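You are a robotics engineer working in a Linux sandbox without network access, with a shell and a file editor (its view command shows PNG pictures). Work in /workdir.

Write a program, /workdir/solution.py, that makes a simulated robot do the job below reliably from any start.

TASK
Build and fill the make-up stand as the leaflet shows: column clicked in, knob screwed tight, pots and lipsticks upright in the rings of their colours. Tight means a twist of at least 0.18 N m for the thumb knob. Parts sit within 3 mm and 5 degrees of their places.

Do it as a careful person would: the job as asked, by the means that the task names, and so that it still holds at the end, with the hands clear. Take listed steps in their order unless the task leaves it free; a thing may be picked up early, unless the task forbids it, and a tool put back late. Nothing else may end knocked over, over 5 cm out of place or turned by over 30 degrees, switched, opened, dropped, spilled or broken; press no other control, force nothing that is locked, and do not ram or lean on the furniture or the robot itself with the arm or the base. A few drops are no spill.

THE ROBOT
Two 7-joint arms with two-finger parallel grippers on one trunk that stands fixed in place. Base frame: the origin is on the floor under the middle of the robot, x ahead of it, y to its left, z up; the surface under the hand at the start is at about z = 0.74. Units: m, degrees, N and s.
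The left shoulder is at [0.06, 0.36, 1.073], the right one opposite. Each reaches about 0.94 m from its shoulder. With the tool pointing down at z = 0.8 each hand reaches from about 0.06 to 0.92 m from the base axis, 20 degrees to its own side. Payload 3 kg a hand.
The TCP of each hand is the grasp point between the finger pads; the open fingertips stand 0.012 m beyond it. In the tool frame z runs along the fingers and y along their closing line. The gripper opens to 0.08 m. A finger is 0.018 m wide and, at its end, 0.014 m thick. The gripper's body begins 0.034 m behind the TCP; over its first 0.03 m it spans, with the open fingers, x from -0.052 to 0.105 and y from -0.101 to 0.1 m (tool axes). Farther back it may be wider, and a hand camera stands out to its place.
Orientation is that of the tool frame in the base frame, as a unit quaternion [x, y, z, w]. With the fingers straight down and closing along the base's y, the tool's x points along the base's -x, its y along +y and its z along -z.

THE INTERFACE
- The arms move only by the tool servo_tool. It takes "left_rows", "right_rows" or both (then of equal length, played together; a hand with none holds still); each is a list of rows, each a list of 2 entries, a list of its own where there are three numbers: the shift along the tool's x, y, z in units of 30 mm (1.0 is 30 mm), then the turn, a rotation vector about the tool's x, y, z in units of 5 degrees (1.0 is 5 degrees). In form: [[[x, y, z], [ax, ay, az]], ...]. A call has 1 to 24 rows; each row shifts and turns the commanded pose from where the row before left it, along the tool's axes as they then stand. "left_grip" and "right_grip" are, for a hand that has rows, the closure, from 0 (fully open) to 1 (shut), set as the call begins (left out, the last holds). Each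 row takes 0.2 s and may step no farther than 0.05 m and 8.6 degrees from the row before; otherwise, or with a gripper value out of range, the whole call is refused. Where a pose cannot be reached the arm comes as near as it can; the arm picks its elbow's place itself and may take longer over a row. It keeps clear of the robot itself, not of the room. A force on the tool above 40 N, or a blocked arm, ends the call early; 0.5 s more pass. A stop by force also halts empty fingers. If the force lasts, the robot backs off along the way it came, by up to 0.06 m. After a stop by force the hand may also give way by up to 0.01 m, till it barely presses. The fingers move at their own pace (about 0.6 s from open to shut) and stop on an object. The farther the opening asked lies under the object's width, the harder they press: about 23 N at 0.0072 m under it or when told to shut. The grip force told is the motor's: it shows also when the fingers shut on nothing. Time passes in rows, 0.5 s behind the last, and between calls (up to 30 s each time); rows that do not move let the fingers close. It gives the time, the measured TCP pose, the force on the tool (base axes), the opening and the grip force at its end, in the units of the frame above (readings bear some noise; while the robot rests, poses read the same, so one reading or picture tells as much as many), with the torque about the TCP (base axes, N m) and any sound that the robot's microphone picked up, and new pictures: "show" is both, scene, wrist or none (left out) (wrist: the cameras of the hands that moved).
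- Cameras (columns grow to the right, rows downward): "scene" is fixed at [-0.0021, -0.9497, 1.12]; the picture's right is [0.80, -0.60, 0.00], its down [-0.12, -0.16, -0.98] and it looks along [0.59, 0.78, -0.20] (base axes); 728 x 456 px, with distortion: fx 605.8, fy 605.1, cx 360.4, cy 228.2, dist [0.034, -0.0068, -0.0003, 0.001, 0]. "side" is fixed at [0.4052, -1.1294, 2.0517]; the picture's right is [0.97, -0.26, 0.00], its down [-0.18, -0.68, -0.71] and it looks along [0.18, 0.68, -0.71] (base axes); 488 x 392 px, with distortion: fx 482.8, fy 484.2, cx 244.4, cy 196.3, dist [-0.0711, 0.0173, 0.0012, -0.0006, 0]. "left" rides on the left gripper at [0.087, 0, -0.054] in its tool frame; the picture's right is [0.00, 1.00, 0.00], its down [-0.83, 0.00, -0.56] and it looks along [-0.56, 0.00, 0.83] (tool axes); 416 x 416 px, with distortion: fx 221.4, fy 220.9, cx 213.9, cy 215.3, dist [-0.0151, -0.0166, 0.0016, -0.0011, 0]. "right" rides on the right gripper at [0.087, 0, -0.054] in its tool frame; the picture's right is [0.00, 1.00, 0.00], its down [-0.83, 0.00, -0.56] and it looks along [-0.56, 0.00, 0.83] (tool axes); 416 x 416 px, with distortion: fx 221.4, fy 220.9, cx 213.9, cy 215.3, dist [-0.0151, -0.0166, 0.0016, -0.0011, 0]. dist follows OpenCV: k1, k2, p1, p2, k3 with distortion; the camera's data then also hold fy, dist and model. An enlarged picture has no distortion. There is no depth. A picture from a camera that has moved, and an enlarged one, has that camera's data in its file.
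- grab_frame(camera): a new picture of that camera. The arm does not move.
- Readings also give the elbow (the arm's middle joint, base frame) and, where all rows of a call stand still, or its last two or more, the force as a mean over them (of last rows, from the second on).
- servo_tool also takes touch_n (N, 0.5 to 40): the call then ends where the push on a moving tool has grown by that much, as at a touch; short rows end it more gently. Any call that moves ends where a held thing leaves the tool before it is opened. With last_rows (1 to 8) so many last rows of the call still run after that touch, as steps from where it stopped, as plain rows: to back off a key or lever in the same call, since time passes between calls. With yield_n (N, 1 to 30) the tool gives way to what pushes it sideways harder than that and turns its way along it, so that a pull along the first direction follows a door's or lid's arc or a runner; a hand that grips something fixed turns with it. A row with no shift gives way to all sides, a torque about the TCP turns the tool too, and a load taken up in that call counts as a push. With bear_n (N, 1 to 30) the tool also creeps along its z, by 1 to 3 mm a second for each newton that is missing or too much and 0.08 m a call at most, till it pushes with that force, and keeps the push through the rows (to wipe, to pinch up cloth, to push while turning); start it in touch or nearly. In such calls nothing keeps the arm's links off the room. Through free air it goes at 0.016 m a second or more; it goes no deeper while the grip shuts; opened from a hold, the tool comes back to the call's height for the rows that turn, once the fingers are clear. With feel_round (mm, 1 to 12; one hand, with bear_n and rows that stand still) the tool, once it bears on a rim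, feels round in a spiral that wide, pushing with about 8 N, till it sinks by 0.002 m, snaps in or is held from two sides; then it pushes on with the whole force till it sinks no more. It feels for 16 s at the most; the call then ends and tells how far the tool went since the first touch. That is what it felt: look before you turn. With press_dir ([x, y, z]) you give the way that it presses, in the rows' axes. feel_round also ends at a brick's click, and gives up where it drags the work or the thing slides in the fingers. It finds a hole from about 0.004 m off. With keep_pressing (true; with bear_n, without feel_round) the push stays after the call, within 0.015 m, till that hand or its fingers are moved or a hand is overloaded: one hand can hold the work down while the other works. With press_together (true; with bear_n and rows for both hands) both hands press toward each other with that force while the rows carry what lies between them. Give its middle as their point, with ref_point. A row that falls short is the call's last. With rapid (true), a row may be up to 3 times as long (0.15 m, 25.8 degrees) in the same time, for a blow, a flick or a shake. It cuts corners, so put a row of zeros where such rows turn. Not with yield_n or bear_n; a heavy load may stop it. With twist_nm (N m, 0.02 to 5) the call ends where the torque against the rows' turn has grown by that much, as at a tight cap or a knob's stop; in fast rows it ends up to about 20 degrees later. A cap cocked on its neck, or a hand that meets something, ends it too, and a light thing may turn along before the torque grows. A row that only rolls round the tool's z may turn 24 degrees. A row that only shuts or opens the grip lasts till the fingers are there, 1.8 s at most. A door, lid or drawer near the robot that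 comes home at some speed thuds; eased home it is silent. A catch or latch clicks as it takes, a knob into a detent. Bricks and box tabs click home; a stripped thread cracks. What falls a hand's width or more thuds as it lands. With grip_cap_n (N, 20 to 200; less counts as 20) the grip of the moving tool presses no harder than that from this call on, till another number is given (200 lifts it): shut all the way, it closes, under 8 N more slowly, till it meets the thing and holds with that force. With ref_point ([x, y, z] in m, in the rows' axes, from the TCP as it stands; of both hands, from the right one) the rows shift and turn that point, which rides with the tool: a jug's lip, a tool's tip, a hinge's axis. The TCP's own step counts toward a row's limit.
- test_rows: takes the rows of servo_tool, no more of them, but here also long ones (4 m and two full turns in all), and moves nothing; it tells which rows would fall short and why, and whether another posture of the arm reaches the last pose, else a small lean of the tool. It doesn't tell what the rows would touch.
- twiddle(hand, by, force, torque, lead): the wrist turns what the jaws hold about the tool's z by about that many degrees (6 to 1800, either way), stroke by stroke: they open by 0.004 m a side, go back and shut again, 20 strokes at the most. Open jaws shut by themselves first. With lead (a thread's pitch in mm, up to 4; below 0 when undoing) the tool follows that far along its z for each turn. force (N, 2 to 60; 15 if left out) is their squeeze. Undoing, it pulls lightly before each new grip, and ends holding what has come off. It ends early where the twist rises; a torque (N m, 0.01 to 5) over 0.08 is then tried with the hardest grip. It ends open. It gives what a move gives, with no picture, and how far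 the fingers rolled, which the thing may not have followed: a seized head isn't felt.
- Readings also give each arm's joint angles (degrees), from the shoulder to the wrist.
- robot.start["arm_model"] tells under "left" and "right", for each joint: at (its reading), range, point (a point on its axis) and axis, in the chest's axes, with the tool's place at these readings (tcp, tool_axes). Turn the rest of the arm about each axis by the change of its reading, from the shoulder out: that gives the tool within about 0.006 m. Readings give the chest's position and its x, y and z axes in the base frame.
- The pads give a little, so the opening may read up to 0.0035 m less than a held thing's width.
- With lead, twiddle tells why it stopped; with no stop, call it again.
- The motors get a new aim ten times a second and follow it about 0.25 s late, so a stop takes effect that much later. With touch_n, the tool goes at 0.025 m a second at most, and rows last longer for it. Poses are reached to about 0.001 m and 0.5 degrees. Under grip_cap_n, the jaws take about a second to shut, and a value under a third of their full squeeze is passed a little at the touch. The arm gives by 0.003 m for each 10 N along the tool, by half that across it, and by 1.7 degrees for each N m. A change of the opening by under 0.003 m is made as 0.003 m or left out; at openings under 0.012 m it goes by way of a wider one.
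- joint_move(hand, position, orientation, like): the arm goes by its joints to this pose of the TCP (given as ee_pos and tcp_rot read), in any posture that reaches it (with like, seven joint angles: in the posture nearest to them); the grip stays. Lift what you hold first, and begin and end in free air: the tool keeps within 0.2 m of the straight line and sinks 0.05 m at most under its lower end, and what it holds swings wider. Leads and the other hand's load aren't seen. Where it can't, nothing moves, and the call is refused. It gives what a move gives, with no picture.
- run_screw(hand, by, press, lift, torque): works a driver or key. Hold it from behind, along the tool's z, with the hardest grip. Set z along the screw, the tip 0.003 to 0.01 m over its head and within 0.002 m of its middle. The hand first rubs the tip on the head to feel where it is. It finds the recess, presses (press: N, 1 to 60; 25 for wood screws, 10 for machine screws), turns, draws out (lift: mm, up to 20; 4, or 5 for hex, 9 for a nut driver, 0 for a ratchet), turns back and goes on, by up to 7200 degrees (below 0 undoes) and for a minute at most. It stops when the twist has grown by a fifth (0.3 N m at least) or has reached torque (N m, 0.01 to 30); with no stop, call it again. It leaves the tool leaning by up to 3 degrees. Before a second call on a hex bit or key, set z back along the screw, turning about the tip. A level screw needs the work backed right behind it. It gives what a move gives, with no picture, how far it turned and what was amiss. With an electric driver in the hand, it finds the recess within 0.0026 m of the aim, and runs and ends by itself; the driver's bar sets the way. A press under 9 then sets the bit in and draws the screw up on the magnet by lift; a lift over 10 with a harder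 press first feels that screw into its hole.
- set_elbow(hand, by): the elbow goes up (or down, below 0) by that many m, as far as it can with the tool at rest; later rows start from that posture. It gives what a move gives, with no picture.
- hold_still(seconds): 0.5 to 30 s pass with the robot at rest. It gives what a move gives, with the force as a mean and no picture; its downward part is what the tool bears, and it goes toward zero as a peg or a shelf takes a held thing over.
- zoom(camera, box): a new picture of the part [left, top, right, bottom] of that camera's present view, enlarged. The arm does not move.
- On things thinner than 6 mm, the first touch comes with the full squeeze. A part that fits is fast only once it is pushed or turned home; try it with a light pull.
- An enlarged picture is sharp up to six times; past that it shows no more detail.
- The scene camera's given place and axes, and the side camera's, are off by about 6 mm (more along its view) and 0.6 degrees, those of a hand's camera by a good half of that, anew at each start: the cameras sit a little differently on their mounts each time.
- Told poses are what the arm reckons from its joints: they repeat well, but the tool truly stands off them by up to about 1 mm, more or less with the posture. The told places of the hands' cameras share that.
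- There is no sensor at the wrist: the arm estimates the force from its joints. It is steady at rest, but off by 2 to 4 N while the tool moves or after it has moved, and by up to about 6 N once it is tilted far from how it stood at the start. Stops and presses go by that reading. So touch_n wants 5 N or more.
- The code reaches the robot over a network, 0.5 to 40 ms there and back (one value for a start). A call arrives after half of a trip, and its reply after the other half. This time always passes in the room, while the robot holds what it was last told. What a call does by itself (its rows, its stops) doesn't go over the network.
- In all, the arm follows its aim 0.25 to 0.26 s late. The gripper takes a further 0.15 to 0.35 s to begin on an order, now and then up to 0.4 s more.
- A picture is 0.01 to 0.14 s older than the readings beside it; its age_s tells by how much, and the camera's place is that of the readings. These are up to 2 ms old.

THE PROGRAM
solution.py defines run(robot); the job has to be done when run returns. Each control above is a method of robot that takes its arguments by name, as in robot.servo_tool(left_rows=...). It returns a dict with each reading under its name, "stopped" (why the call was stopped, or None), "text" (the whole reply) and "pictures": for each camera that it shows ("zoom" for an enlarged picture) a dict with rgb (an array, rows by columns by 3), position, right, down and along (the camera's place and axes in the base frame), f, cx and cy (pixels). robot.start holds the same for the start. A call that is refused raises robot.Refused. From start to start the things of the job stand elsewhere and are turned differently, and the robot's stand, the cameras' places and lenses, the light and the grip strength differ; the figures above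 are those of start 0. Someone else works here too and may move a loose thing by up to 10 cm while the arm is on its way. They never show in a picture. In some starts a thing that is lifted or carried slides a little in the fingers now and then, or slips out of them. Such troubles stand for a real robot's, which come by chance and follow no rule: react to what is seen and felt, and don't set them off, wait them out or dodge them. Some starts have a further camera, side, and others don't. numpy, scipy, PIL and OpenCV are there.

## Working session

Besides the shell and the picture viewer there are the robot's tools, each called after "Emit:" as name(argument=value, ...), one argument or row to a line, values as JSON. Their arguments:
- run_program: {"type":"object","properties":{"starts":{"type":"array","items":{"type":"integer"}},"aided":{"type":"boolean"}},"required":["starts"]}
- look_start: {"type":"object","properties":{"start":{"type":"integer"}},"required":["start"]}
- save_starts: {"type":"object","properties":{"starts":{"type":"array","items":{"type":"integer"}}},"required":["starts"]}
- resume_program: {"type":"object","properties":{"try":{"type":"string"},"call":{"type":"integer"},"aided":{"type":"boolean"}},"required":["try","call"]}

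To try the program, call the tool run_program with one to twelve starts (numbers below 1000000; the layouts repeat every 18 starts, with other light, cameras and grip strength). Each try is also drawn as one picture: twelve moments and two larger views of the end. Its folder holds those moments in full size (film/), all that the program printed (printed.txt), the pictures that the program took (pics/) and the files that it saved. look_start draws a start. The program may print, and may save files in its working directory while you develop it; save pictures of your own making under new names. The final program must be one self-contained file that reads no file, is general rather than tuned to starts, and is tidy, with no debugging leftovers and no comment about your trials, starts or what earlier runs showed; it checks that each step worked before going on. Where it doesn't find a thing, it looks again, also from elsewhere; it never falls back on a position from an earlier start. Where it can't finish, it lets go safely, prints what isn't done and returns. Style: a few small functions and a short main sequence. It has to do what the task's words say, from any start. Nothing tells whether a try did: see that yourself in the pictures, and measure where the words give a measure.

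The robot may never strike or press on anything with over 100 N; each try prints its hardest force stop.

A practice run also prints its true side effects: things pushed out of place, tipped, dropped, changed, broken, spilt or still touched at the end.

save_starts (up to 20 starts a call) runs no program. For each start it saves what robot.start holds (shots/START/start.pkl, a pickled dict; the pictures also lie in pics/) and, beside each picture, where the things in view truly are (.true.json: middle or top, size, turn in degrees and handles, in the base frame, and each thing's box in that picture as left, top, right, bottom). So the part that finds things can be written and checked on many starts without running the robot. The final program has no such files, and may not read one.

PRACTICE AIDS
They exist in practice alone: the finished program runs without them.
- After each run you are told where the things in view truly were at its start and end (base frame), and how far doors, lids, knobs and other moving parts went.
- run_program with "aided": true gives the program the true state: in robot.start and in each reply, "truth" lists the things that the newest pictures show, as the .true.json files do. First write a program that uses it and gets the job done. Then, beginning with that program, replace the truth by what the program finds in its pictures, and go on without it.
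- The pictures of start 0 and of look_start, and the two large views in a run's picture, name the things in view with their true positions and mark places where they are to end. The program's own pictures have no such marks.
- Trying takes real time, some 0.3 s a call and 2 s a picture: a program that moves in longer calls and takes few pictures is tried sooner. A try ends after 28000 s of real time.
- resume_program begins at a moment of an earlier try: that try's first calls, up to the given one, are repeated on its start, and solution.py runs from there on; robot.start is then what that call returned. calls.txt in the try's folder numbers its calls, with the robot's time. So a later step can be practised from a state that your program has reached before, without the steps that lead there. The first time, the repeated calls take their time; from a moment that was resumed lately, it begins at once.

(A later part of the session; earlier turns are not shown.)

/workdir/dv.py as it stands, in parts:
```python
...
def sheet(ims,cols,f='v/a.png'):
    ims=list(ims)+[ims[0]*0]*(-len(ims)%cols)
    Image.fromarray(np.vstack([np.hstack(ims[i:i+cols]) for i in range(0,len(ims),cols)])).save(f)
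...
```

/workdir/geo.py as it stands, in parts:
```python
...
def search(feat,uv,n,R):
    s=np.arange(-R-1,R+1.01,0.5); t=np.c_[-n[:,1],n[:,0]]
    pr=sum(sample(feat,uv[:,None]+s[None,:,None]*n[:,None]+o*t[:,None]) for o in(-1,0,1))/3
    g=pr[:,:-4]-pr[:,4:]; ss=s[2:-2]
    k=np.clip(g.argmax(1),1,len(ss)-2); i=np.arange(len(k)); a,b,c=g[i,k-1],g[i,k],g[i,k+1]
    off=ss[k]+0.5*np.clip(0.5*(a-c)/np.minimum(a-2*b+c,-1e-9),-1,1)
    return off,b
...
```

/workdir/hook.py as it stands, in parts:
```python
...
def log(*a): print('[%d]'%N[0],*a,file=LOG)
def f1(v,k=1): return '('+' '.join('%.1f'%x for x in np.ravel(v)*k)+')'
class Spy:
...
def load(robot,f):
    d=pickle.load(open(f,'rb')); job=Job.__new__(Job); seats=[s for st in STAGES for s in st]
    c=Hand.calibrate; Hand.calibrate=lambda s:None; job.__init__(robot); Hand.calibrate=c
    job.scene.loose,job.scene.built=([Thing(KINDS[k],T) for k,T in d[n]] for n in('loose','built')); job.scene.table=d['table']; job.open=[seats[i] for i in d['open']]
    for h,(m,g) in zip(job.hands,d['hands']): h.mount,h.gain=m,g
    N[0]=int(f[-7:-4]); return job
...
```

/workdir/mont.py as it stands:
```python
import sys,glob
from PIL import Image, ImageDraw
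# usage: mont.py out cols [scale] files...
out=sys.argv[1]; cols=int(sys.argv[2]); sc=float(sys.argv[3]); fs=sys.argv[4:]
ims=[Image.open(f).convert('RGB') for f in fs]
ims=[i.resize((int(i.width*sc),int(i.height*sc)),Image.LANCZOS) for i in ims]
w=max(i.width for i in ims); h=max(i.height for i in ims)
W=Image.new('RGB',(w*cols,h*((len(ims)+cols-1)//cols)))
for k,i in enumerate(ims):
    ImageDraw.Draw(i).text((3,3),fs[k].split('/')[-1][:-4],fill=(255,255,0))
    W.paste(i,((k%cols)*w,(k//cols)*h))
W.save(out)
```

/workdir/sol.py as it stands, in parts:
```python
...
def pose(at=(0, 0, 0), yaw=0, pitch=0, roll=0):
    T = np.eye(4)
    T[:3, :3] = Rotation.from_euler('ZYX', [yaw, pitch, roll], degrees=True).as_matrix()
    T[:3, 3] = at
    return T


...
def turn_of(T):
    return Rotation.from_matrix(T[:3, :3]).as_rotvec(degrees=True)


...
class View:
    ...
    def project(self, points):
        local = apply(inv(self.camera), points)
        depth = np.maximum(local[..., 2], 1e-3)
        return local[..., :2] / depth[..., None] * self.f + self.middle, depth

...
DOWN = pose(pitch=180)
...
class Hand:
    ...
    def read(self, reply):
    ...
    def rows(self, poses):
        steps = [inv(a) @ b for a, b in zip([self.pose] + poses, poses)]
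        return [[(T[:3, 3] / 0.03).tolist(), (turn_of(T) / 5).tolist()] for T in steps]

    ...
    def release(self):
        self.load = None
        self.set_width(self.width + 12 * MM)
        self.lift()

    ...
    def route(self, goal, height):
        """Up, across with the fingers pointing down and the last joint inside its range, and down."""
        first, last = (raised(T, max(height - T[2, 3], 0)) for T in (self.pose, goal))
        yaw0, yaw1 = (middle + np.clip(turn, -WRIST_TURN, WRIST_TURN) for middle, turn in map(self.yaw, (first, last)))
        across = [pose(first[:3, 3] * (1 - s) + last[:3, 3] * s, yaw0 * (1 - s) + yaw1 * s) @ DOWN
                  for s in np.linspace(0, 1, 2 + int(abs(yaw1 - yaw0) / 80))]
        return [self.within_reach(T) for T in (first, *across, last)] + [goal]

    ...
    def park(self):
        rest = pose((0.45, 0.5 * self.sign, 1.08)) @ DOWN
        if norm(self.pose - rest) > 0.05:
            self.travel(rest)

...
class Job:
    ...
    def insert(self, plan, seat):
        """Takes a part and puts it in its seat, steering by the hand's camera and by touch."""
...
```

View /workdir/v/a.png

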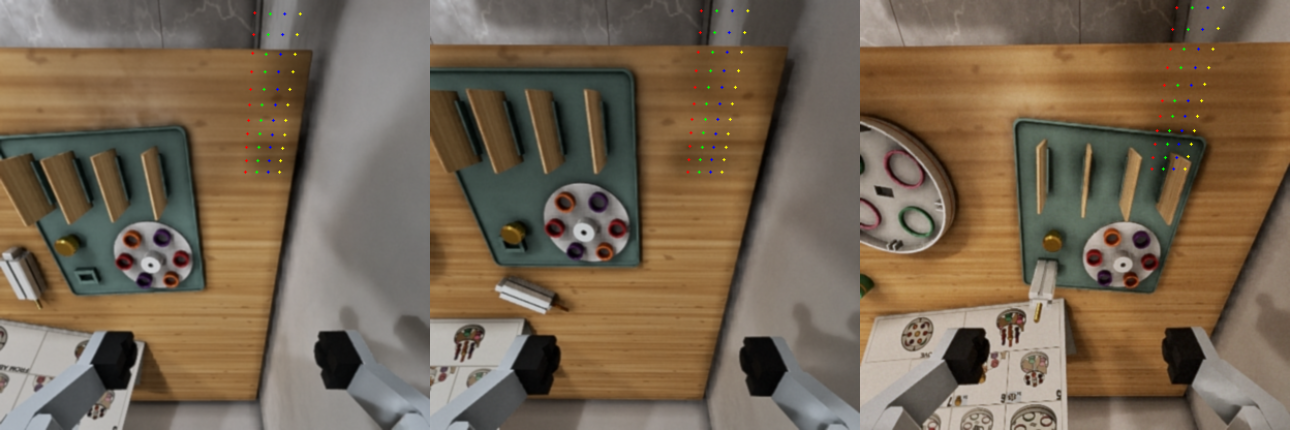

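```bash
cd /workdir && R=runs/018_start; python3 mont.py v/a.png 4 0.6 ${R}111/fit_071_column.jpg ${R}112/fit_045_column.jpg ${R}114/fit_044_column.jpg ${R}115/fit_044_column.jpg ${R}110/fit_367_lipstick.jpg ${R}110/fit_367_deck.jpg ${R}114/fit_476_lipstick.jpg ${R}109/fit_153_column.jpg; grep -h -B3 "not in its seat" ${R}110/log.txt ${R}114/log.txt | cut -c1-120;  grep -h -B12 -A1 "does not click" ${R}112/log.txt | cut -c1-120; grep -h -B4 snap ${R}*/log.txt | grep "lower\|snap" | cut -c1-100 | tail -32
```

```text
[364] lower -2.7 (0.1 0.1) Fz 10
[367] fit deck m0.75 (-2.7 6.7 0.1) yaw 6.2 at (640.2 20.5 843.7)
[367] fit lipstick m0.78 (1.3 -3.0 -2.3) yaw -0.1 at (609.4 54.5 847.4)
[367] TROUBLE the red lipstick is not in its seat
--
[473] lower -0.7 (0.2 0.2) Fz 7
[476] fit deck m0.85 (-0.4 -0.3 -0.2) yaw 0.2 at (641.9 -5.7 843.7)
[476] fit lipstick m0.83 (2.6 2.0 -3.0) yaw 0.1 at (597.4 -17.4 846.7)
[476] TROUBLE the purple lipstick is not in its seat
[92] fit column m0.66 (-0.3 -1.1 1.6) yaw 0.4 at (772.2 156.6 758.6)
[95] lower -0.1 (0.4 0.2) Fz 2
[98] held column m0.75 (0.2 -0.1 -0.2) (0.0 -0.6 0.1)
[98] held column m0.73 (0.1 -0.1 -0.6) (-0.0 -1.6 0.1)
[101] fit base m0.89 (-0.3 0.9 -0.7) yaw 0.5 at (650.6 66.1 757.7)
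[105] held column m0.79 (-0.7 0.0 0.9) (0.1 0.8 -0.1)
[106] fit base m0.78 (0.1 0.0 0.2) yaw 0.0 at (650.7 66.1 757.9)
[111] lower 6.8 (3.3 -1.7) Fz 2
[112]    servo l bear_=8 feel_=4 (650.8 65.0 842.6) F (0.1 4.0 0.4) w34.0  
[113] lower -2.5 (0.1 0.1) Fz 0
[114] lower -1.0 (0.5 -0.4) Fz 9
[115] lower -0.2 (0.2 0.0) Fz 23
[115] TROUBLE the column does not click in
[120] lower -0.3 (1.4 0.0) Fz 3
[213] lower 3.6 (0.6 -0.8) Fz -2
[215] lower -2.4 (0.1 0.0) Fz -2
[216] lower -0.9 (0.5 -0.2) Fz 7
[217]    servo l touch=26 (649.6 21.1 836.2) F (-5.9 7.1 17.9) w34.1  heard: snap
[58] lower -2.8 (-0.1 -0.5) Fz 4
[59]    servo l touch=15 (643.0 8.0 835.4) F (1.4 2.4 -0.4) w34.0 touch heard: snap
[164] lower 6.3 (2.4 -1.7) Fz -2
[166] lower -1.9 (0.6 -0.7) Fz 0
[167] lower -1.1 (0.3 -0.3) Fz 4
[168]    servo l touch=26 (650.6 66.3 836.7) F (-8.8 13.0 18.6) w34.0  heard: snap
[93] lower -3.2 (-0.8 -0.0) Fz 3
[94] lower 0.0 (0.2 -0.2) Fz 3
[95]    servo l touch=26 (643.7 3.2 835.1) F (-2.0 2.2 20.1) w34.0  heard: snap
[91] lower -3.0 (0.2 0.9) Fz 4
[92] lower -0.1 (0.0 0.1) Fz 5
[93]    servo l touch=26 (645.5 5.6 836.4) F (-2.5 -2.6 4.9) w34.1 touch heard: snap
[56] lower -3.1 (0.0 -0.1) Fz 1
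[57]    servo l touch=15 (644.6 123.1 834.3) F (1.6 1.4 -3.7) w33.9 touch heard: snap
[76] lower -2.6 (0.3 0.1) Fz 5
[77] lower 0.0 (-0.2 0.0) Fz 5
[78]    servo r touch=26 (643.8 12.7 835.6) F (0.1 -0.5 3.4) w33.9 touch heard: snap
```

View /workdir/v/a.png

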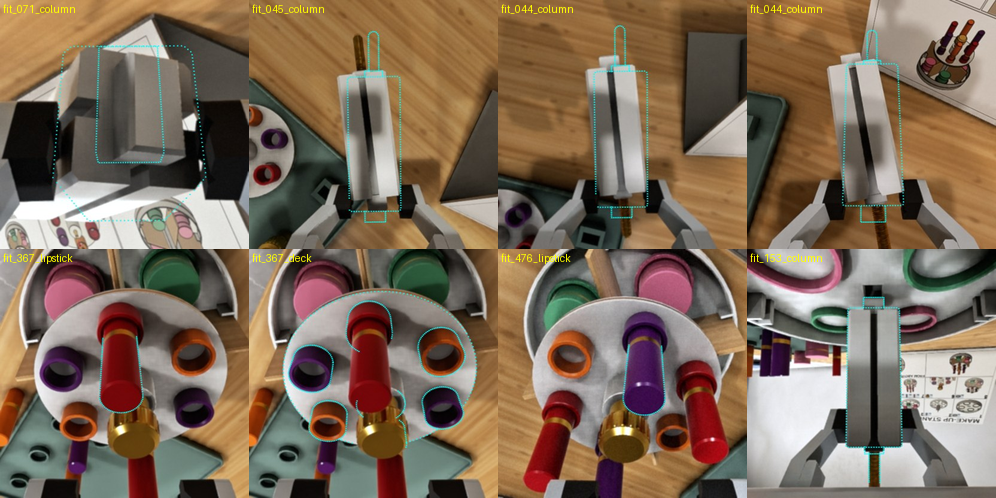

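```bash
cd /workdir && R=runs/018_start; awk '/GRASP divider/{p=1} /GRASP deck/{p=0} p' ${R}114/log.txt | tail -13 | cut -c1-110; echo;  awk '/^\[387\] GRASP/{p=1} /TROUBLE/{if(p)exit} p' ${R}109/log.txt | cut -c1-110 | head -24; echo; awk '/^\[218\] GRASP/{p=1} /TROUBLE/{if(p)exit} p' ${R}122/log.txt | cut -c1-110 | head -22
```

```text
[301] fit divider m0.73 (-1.1 -0.2 -0.4) yaw 1.3 at (678.9 -39.4 757.4)
[301] GRASP divider left cost 1.5 tilt 0 dir 41 cam 180 reach 0.502 at (634.1 236.1 809.3)
[304] fit divider m0.76 (-0.3 0.1 0.9) yaw -1.2 at (633.7 236.2 747.3)
[307] lower -0.1 (-0.2 0.5) Fz 1
[310] held divider m0.72 (-0.0 -0.3 -0.1) (0.3 0.7 0.2)
[313] fit base m0.79 (2.1 -2.0 0.5) yaw 0.1 at (644.9 -4.9 758.2)
[317] held divider m0.77 (1.5 0.1 -0.8) (0.1 -0.2 -0.3)
[318] fit base m0.83 (0.3 -0.3 -0.1) yaw 0.2 at (645.2 -5.2 758.1)
[322] lower 19.1 (0.8 -1.2) Fz 0
[323]    servo l bear_=8 feel_=4 (608.8 30.1 821.4) F (-0.4 -0.1 1.3) w3.2 it sank and bears again, or is held
[324] lower 1.2 (0.3 -0.4) Fz 1
[327] fit base m0.84 (-0.4 0.4 -0.3) yaw 0.0 at (644.8 -4.8 757.8)
[327] fit divider m0.94 (0.5 -0.5 -0.4) yaw 0.0 at (608.0 30.9 757.3)

[387] GRASP divider left cost 0.5 tilt 0 dir -71 cam -176 reach 0.489 at (627.7 445.1 810.3)
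[391] fit divider m0.42 (-1.3 1.4 0.2) yaw 1.7 at (626.4 446.5 747.5)
[394] lower -0.1 (0.2 -0.3) Fz 0
[397] held divider m0.76 (1.3 0.1 -0.5) (0.1 -0.1 0.1)
[400] fit base m0.84 (1.1 -1.3 0.0) yaw -0.2 at (655.2 19.3 758.8)
[404] held divider m0.90 (0.9 0.0 -0.9) (0.1 0.1 -0.1)
[405] fit base m0.85 (-0.1 -0.6 0.0) yaw -0.1 at (655.1 18.6 758.8)
[409] lower 21.5 (0.2 0.4) Fz -0
[410]    servo l bear_=8 feel_=4 (602.1 46.8 837.8) F (-1.3 -4.4 7.9) w3.6  the left tool went since the first
[411] lower 16.9 (1.7 -1.5) Fz -0
[412]    servo l bear_=8 feel_=4 (603.9 42.4 835.5) F (8.3 0.5 6.7) w3.6  the left tool went since the first t
[413] lower 15.4 (-0.2 0.4) Fz 1
[414]    servo l bear_=8 feel_=4 (602.3 46.6 834.8) F (1.3 -2.1 7.4) w3.6  the left tool went since the first 
[415] held divider m0.54 (0.0 -0.0 2.0) (-0.0 -1.5 0.1)
[415] held divider m0.77 (-1.5 0.0 -0.4) (0.0 -14.8 -0.2)
[420] fit base m0.73 (-0.4 1.6 0.2) yaw 4.0 at (654.6 20.2 759.0)
[424] held divider m0.83 (-2.1 -0.0 1.2) (-0.2 -0.7 0.4)
[425] fit base m0.74 (-0.3 -0.5 0.4) yaw -0.3 at (654.3 19.7 759.4)
[429] lower 19.8 (0.3 0.7) Fz -1
[430]    servo l bear_=8 feel_=4 (608.6 35.6 836.0) F (2.0 -0.3 8.4) w3.6  the left tool went since the first 
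[431] lower 13.6 (0.0 0.1) Fz 0
[432]    servo l bear_=8 feel_=4 (607.7 31.4 833.8) F (1.6 -0.5 6.5) w3.6  the left tool went since the first 
[433] lower 11.5 (-0.4 0.4) Fz -1
[434]    servo l bear_=8 feel_=4 (607.9 27.9 833.8) F (4.5 5.7 7.4) w3.6  the left tool went since the first t

[218] GRASP divider left cost 0.3 tilt 0 dir 79 cam 174 reach 0.572 at (684.2 564.3 810.1)
[221] fit divider m0.87 (0.0 1.2 0.2) yaw 0.4 at (684.2 565.5 747.3)
[224] lower 0.0 (0.7 0.3) Fz -1
[227] held divider m0.67 (-1.0 0.1 0.8) (0.3 0.0 -0.2)
[229] fit base m0.78 (0.5 -1.7 0.5) yaw 1.0 at (625.0 110.7 758.2)
[233] held divider m0.38 (1.9 0.5 2.0) (0.2 -0.2 -0.3)
[233] held divider m0.64 (5.1 0.2 10.8) (-0.1 2.4 0.5)
[234] fit base m0.81 (-0.0 -0.3 0.0) yaw 0.0 at (625.0 110.4 758.2)
[238] lower 19.9 (-0.6 -0.6) Fz -1
[239]    servo l bear_=8 feel_=4 (649.0 153.1 846.1) F (-0.3 0.2 -0.2) w3.0 it sank and bears again, or is hel
[240] lower 12.6 (0.1 -0.1) Fz 0
[241]    servo l bear_=8 feel_=4 (647.6 153.5 846.2) F (-0.5 -0.7 1.3) w3.0 it sank and bears again, or is hel
[242] lower 12.3 (0.0 0.6) Fz -0
[243]    servo l bear_=8 feel_=4 (643.7 151.2 842.0) F (-0.7 0.4 0.7) w3.0 it sank and bears again, or is held
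[244] held divider m0.32 (-0.5 0.1 -1.2) (-0.0 -0.5 -0.1)
[244] held divider m0.40 (-3.4 0.1 -7.1) (-0.0 -0.8 -0.2)
[249] fit base m0.74 (-4.5 -1.5 0.4) yaw -1.3 at (620.5 108.8 758.6)
[253] held divider m0.60 (-0.6 0.1 0.3) (0.1 -1.7 0.6)
[254] fit base m0.79 (-0.3 0.0 -0.2) yaw 0.0 at (620.1 108.9 758.4)
[258] lower 19.3 (-0.2 -0.0) Fz -1
[259]    servo l bear_=8 feel_=4 (643.5 151.4 841.4) F (2.8 6.3 6.1) w3.3  the left tool went since the first 
[260] lower 15.0 (0.0 0.1) Fz 0
```

```bash
cd /workdir && R=runs/018_start; ls ${R}114/fit_*divider.jpg | tr '\n' ' ' | sed 's/runs.018_start114.fit_//g; s/_divider.jpg//g'; grep -n "divider\|lower\|feel" ${R}114/log.txt | awk -F'[][]' '$2>=215 && $2<=275' | cut -c1-100; python3 mont.py v/a.png 3 0.95 ${R}109/fit_404_divider.jpg ${R}109/fit_405_base.jpg ${R}109/fit_415_divider.jpg ${R}122/fit_233_divider.jpg ${R}122/fit_234_base.jpg ${R}122/fit_244_divider.jpg
```

```text
205 211 217 228 237 250 253 259 266 275 279 285 291 301 304 310 317 327 70:[217] held divider m0.58 (-1.0 -0.1 0.7) (0.0 -0.4 0.5)
72:[222] lower 18.9 (0.9 0.1) Fz 1
73:[223]    servo l bear_=8 feel_=4 (684.9 27.7 835.7) F (-3.9 -0.3 8.2) w3.4  the left tool went si
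74:[224] lower 13.8 (-0.5 0.5) Fz 4
75:[225]    servo l bear_=8 feel_=4 (688.3 27.5 835.6) F (-4.4 2.0 6.8) w3.4  the left tool went sin
76:[226] lower 13.6 (-0.4 0.1) Fz 3
77:[227]    servo l bear_=8 feel_=4 (690.9 26.5 835.0) F (-5.4 4.0 5.9) w3.4  the left tool went sin
78:[228] held divider m0.43 (0.2 0.1 1.6) (-0.0 0.0 -0.6)
79:[228] held divider m0.67 (6.5 0.1 4.8) (-0.0 8.2 -0.2)
81:[237] held divider m0.47 (0.6 0.2 0.4) (-0.0 -1.3 -0.2)
83:[243] lower 4.4 (0.1 -0.5) Fz -0
84:[244]    servo l bear_=8 feel_=4 (683.2 29.9 830.3) F (-1.6 -2.7 9.2) w3.4  the left tool went si
85:[245] lower 2.2 (0.1 0.2) Fz -1
86:[246]    servo l bear_=8 feel_=4 (676.6 29.9 829.8) F (0.4 0.3 5.3) w3.4  the left tool went sinc
87:[247] lower 1.7 (-0.1 0.3) Fz -1
89:[250] fit divider m0.52 (-0.1 0.1 0.4) yaw -0.6 at (679.0 32.1 758.3)
90:[250] GRASP divider left cost 0.1 tilt 0 dir 98 cam 179 reach 0.495 at (635.7 293.8 809.7)
91:[253] fit divider m0.83 (-1.4 0.8 0.7) yaw 0.1 at (634.3 294.6 747.4)
92:[256] lower -0.0 (0.5 -0.5) Fz 1
93:[259] held divider m0.79 (0.8 -0.3 0.0) (-0.1 0.4 0.1)
95:[266] held divider m0.83 (-2.2 0.1 1.3) (-0.0 -1.0 -0.1)
96:[266] held divider m0.88 (-4.6 0.1 1.4) (-0.1 0.2 -0.1)
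98:[272] lower 0.2 (-0.9 -0.6) Fz 1
100:[275] fit divider m0.90 (-0.4 1.5 -0.3) yaw -0.1 at (607.9 -38.3 757.2)
101:[275] GRASP divider left cost 0.1 tilt 0 dir 121 cam 178 reach 0.492 at (637.0 352.1 809.7)
```

View /workdir/v/a.png

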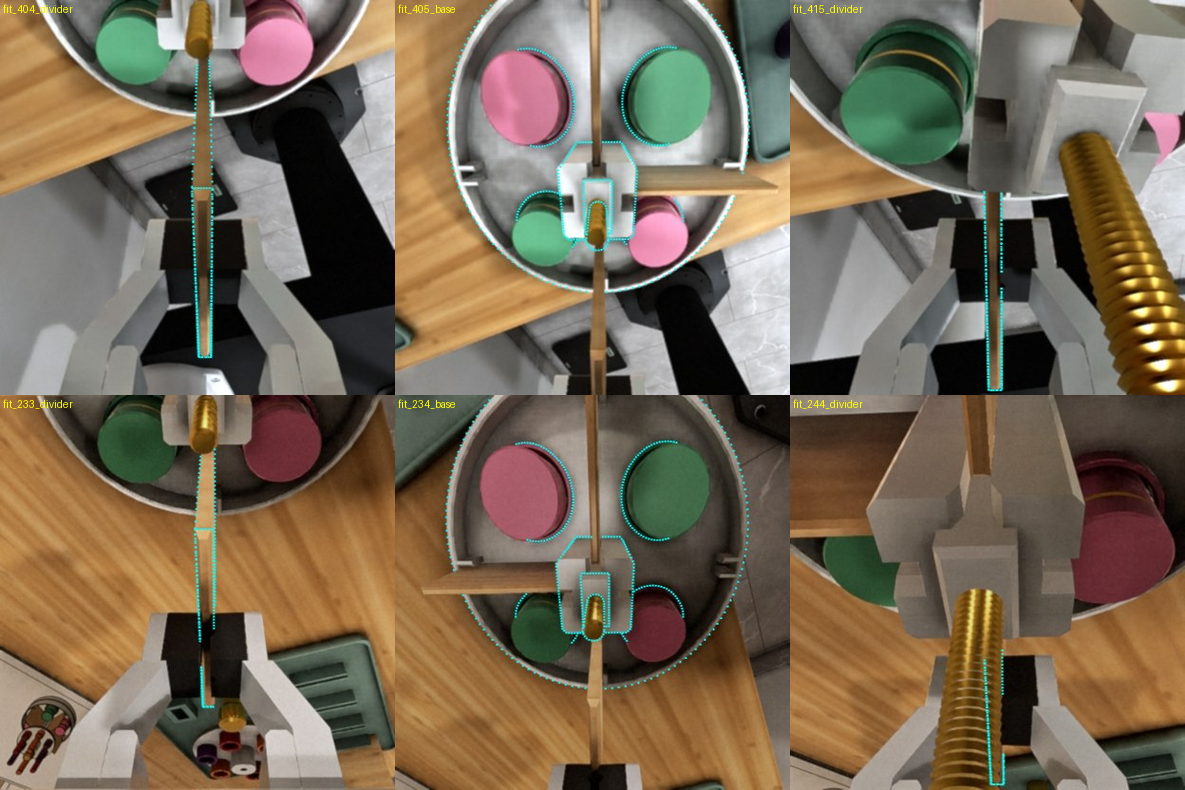

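```bash
cd /workdir && cat > st.py <<'E'
import sys,glob,re,collections
first=collections.defaultdict(list)
for d in sorted(glob.glob('runs/%s*'%sys.argv[1])):
    L=open(d+'/log.txt').read().split('\n'); s=d.split('start')[1]; sl=[]
    blocks=[]
    for l in L:
        if 'GRASP' in l: blocks.append([l])
        elif blocks: blocks[-1].append(l)
    for b in blocks:
        k=re.search(r'GRASP (?:\w+ )?(base|column|pot|divider|deck|knob|lipstick)',b[0]).group(1)
        lows=[float(l.split()[2]) for l in b if '] lower' in l]
        if len(lows)>1: first[k].append(('%.0f'%lows[1])+'f'*sum('feel_=' in l for l in b))
        for l in b:
            if 'feel_=' in l: break
            m=re.search(r'held (\w+) m(\S+) \(([^)]*)\) \(([^)]*)\)',l)
            if m and (max(abs(float(x)) for x in m.group(3).split())>3 or max(abs(float(x)) for x in m.group(4).split())>3): sl.append(l.split(']')[0][1:]+':'+m.group(1)[:3]+' '+m.group(2)[1:]+'('+m.group(3)+') p'+m.group(4).split()[1])
    if sl: print(s,'; '.join(sl))
for k,v in first.items(): print(k,' '.join(v))
E
python3 st.py 018; R=runs/018_start; grep -h -B4 "slipped out" ${R}115/log.txt ${R}122/log.txt | cut -c1-250
```

```text
109 129:col .86(-3.6 0.1 0.8) p0.4; 306:pot .85(-0.0 -0.1 0.2) p-3.4
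110 149:pot .90(-1.9 -0.2 2.2) p3.4; 256:div .67(-0.7 -0.0 -0.6) p-3.4; 351:lip .73(-3.3 -0.0 0.2) p1.9
111 208:col .43(4.5 0.5 2.2) p-3.7; 244:col .72(1.2 0.0 0.0) p-3.8
112 315:div .65(-2.0 0.0 3.6) p-0.5; 315:div .74(-2.2 0.1 7.4) p-0.5; 341:div .90(-1.5 0.0 4.5) p2.4; 538:lip .74(-1.9 -0.1 4.0) p-0.2; 564:lip .76(-1.5 -0.1 4.0) p-1.8
114 266:div .88(-4.6 0.1 1.4) p0.2; 392:lip .83(-5.8 0.1 1.6) p5.0
122 178:div .80(2.2 0.2 -4.6) p-2.5; 184:div .81(-0.1 0.1 3.2) p3.2; 233:div .64(5.1 0.2 10.8) p2.4
base -0 -2
column 0 7f 4f -3 -0 -0 0 -0 -0 -0 -0 2 7f 6f -0 -3 -0 -3 3 0 -0 4 0 1 -3 2 -3
pot -1 -0 0 1 1 1 1 5f 6f -0 5f 0 -0 0 0 0 -0 -0 1 1 0 -1 -0 0 2f -0 0 -0 0 6f
divider 17f 1 22fffffffff 20f 17f 18f 1 17f -1 0 2 18f 19fffff 0 16f 19f 20f 0 -0 2 18f 20fffffffff 18f 18f -0 18f 20f 1
deck -2 -2 -2 -2 -1
knob 0 0 -0 1 0
lipstick -1 7f -1 -0 -1 -2 -1 -1 -0 0 11f 10f -1 -0 -1 -1 -0 -2 -0 -1 -0 -0 -0 -0 -0 -0 12f 13f -0
[176] fit pot m0.77 (0.1 1.2 -1.2) yaw -0.0 at (871.2 -94.3 739.3)
[179] lower -0.3 (-0.2 -1.0) Fz 3
[182] held pot m0.92 (-2.2 -0.0 0.2) (0.0 0.3 -0.0)
[183]    servo r  (839.2 -104.7 1000.0) F (-0.3 1.8 1.9) w7.9 the held thing left the tool heard: thud
[183] TROUBLE the green pot has slipped out of the fingers
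--
[303] GRASP divider left cost 1.8 tilt 0 dir 84 cam -171 reach 0.540 at (683.1 410.4 808.7)
[306] fit divider m0.89 (-1.1 0.1 0.8) yaw 0.3 at (696.8 412.8 746.4)
[309] lower 0.5 (0.1 0.1) Fz 2
[311]    servo l  (681.8 410.5 888.1) F (-1.3 -0.2 2.1) w0.0 the held thing left the tool 
[311] TROUBLE the divider has slipped out of the fingers
--
[542] fit lipstick m0.95 (0.4 -0.4 -0.6) yaw -0.0 at (921.9 -209.7 739.3)
[545] lower -0.1 (0.2 -0.2) Fz 0
[548] held lipstick m0.90 (-2.6 0.0 0.7) (-0.2 1.4 0.0)
[549]    servo r  (756.4 -134.0 999.4) F (-0.8 -0.7 0.1) w0.0 the held thing left the tool heard: thud
[549] TROUBLE the red lipstick has slipped out of the fingers
```

```bash
cd /workdir && cat > solution.py <<'E'
import sys,pickle; sys.path.insert(0,'/workdir')
import hook
from sol import *
def run(robot):
    robot=hook.Spy(robot); h=Hand(robot,'left'); r=Hand(robot,'right')
    dn=(-h.pose[2,:3]).tolist()
    for n in (20,25,30):
        rep=h.read(robot.servo_tool(left_rows=h.rows([h.pose]*8),bear_n=n,press_dir=dn,yield_n=2))
        hook.log(hook.f1(turn_of(h.pose)))
        if 'snap' in rep['text']: break
    h.release(); h.park()
    for g in (h,r):
      for y in (0.0,.12,.24,.36,.46):
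        o=''
        for cam in (90,-90):
          goal=pose((.52,y*g.sign,.742))@pose(pitch=-90)@pose(yaw=cam)@DOWN
          back=goal@pose((0,0,-.06)); P=g.route(back,.95)+[goal]
          rep=robot.test_rows(**{g.side+'_rows':g.rows(P)}); o+=' | %d/%d '%(cam,len(P))+rep['text'].replace('hand would fall short','')[:90]
        hook.log(g.side,y,o)
E
```

```text
(no output)
```

Emit:
resume_program(
  try="018_start112",
  call=113,
)

```text
start 112: the program ran to its end; ended at 244 s after 27 calls; force stops 0; side effects: none; picture: runs/019_start112/film.png
truly, at the start (base frame, m): stand base middle [0.756, 0.163, 0.759], turned -1.0 degrees; pink balm pot middle [0.78, -0.085, 0.765], turned -120.0 degrees; green balm pot middle [0.926, -0.22, 0.758], turned 152.0 degrees; pink balm pot middle [0.832, -0.235, 0.765], turned -74.0 degrees; green balm pot middle [0.805, -0.158, 0.765], turned 139.0 degrees; bamboo divider middle [0.652, 0.546, 0.782], turned 0.0 degrees; bamboo divider middle [0.653, 0.488, 0.782], turned 0.0 degrees; bamboo divider middle [0.653, 0.43, 0.782], turned 0.0 degrees; bamboo divider middle [0.653, 0.372, 0.782], turned 0.0 degrees; upper deck middle [0.789, 0.508, 0.762], turned -90.0 degrees; red-cased lipstick middle [0.763, -0.249, 0.783], turned -98.0 degrees; purple-cased lipstick middle [0.671, -0.099, 0.783], turned -145.0 degrees; orange-cased lipstick middle [0.573, -0.232, 0.776], turned 41.0 degrees; red-cased lipstick middle [0.621, -0.22, 0.783], turned -93.0 degrees; purple-cased lipstick middle [0.572, -0.114, 0.776], turned 40.0 degrees; orange-cased lipstick middle [0.716, -0.208, 0.783], turned -149.0 degrees
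truly, at the end (base frame, m): stand base middle [0.652, 0.066, 0.759], turned -23.0 degrees; pink balm pot middle [0.78, -0.085, 0.765], turned -120.0 degrees; green balm pot middle [0.926, -0.22, 0.758], turned 152.0 degrees; pink balm pot middle [0.832, -0.235, 0.765], turned -74.0 degrees; green balm pot middle [0.805, -0.158, 0.765], turned 139.0 degrees; bamboo divider middle [0.651, 0.547, 0.782], turned 0.0 degrees; bamboo divider middle [0.651, 0.489, 0.782], turned 0.0 degrees; bamboo divider middle [0.651, 0.431, 0.782], turned 0.0 degrees; bamboo divider middle [0.651, 0.373, 0.782], turned 0.0 degrees; upper deck middle [0.787, 0.508, 0.762], turned -90.0 degrees; red-cased lipstick middle [0.763, -0.249, 0.783], turned -98.0 degrees; purple-cased lipstick middle [0.671, -0.099, 0.783], turned -145.0 degrees; orange-cased lipstick middle [0.573, -0.232, 0.776], turned 41.0 degrees; red-cased lipstick middle [0.621, -0.22, 0.783], turned -93.0 degrees; purple-cased lipstick middle [0.572, -0.114, 0.776], turned 40.0 degrees; orange-cased lipstick middle [0.716, -0.208, 0.783], turned -149.0 degrees
```

```bash
cd /workdir && cut -c1-260 runs/019_start112/log.txt
```

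```text
[1]    servo l bear_=20 yield=2 (651.1 64.5 838.3) F (0.9 5.8 -0.2) w34.0  
[1] (26.5 129.4 -10.3)
[2]    servo l bear_=25 yield=2 (651.3 64.7 838.1) F (0.0 5.9 2.1) w34.0  
[2] (26.6 129.4 -10.4)
[3]    servo l bear_=30 yield=2 (651.3 64.4 838.1) F (-0.2 6.8 2.7) w34.0  
[3] (26.5 129.5 -10.3)
[9] left 0.0  | 90/6 left : row 5, 6 (row 5: joint 2, 6 at its end (1 is at the shoulder); short by 0.074 m and | -90/7 every row is in reach
[11] left 0.12  | 90/6 left : row 4, 5, 6 (row 4: the arm would meet the robot's body; short by 0.0 m and 22.0 de | -90/7 every row is in reach
[13] left 0.24  | 90/7 left : row 5, 6, 7 (row 5: the arm would meet the robot's body; short by 0.0 m and 21.0 de | -90/7 every row is in reach
[15] left 0.36  | 90/7 left : row 5, 6, 7 (row 5: joint 5 at its end (1 is at the shoulder); short by 0.001 m and | -90/7 left : row 5, 6, 7 (row 5: joint 5 at its end (1 is at the shoulder); short by 0.0 m and 2
[17] left 0.46  | 90/7 every row is in reach | -90/7 left : row 5, 6, 7 (row 5: joint 2, 5 at its end (1 is at the shoulder); short by 0.002 m 
[19] right 0.0  | 90/7 every row is in reach | -90/6 right : row 5, 6 (row 5: joint 2, 6 at its end (1 is at the shoulder); short by 0.074 m an
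[21] right 0.12  | 90/7 every row is in reach | -90/6 right : row 4, 5, 6 (row 4: the arm would meet the robot's body; short by 0.0 m and 24.0 d
[23] right 0.24  | 90/7 every row is in reach | -90/7 right : row 5, 6, 7 (row 5: the arm would meet the robot's body; short by 0.0 m and 21.0 d
[25] right 0.36  | 90/7 right : row 5, 6, 7 (row 5: joint 5 at its end (1 is at the shoulder); short by 0.0 m and  | -90/7 right : row 5, 6, 7 (row 5: joint 5 at its end (1 is at the shoulder); short by 0.001 m an
[27] right 0.46  | 90/7 right : row 5, 6, 7 (row 5: joint 2, 5 at its end (1 is at the shoulder); short by 0.002 m | -90/7 every row is in reach
```

```bash
cd /workdir && cat > t18.py <<'E'
from dv import *
import glob
def crop(s,p,ks,r=.085):
    V=pickle.load(open(sorted(glob.glob(f'runs/018_start{s}/views_*.pkl'))[-1],'rb')); o=[]
    for k in ks:
        v=V[k]; u,d=v.project(np.array(p)); h=r/d*v.f
        M=np.array([[2*h/240,0,u[0]-h],[0,2*h/240,u[1]-h]]); o.append((cv2.warpAffine(v.rgb,M,(240,240),flags=cv2.INTER_CUBIC|cv2.WARP_INVERSE_MAP).clip(0,1)*255).astype('u1'))
    return o
sheet(crop(115,(.636,.369,.753),(1,2))+crop(109,(.675,.452,.79),(1,2))+crop(122,(.978,-.111,.75),(3,4))+crop(114,(.685,.038,.8),(0,3)),4)
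print(pickle.load(open(sorted(glob.glob(f'runs/018_start115/views_*.pkl'))[-1],'rb'))[0].rgb.shape)
E
python3 t18.py
```

```text
(416, 416, 3)
```

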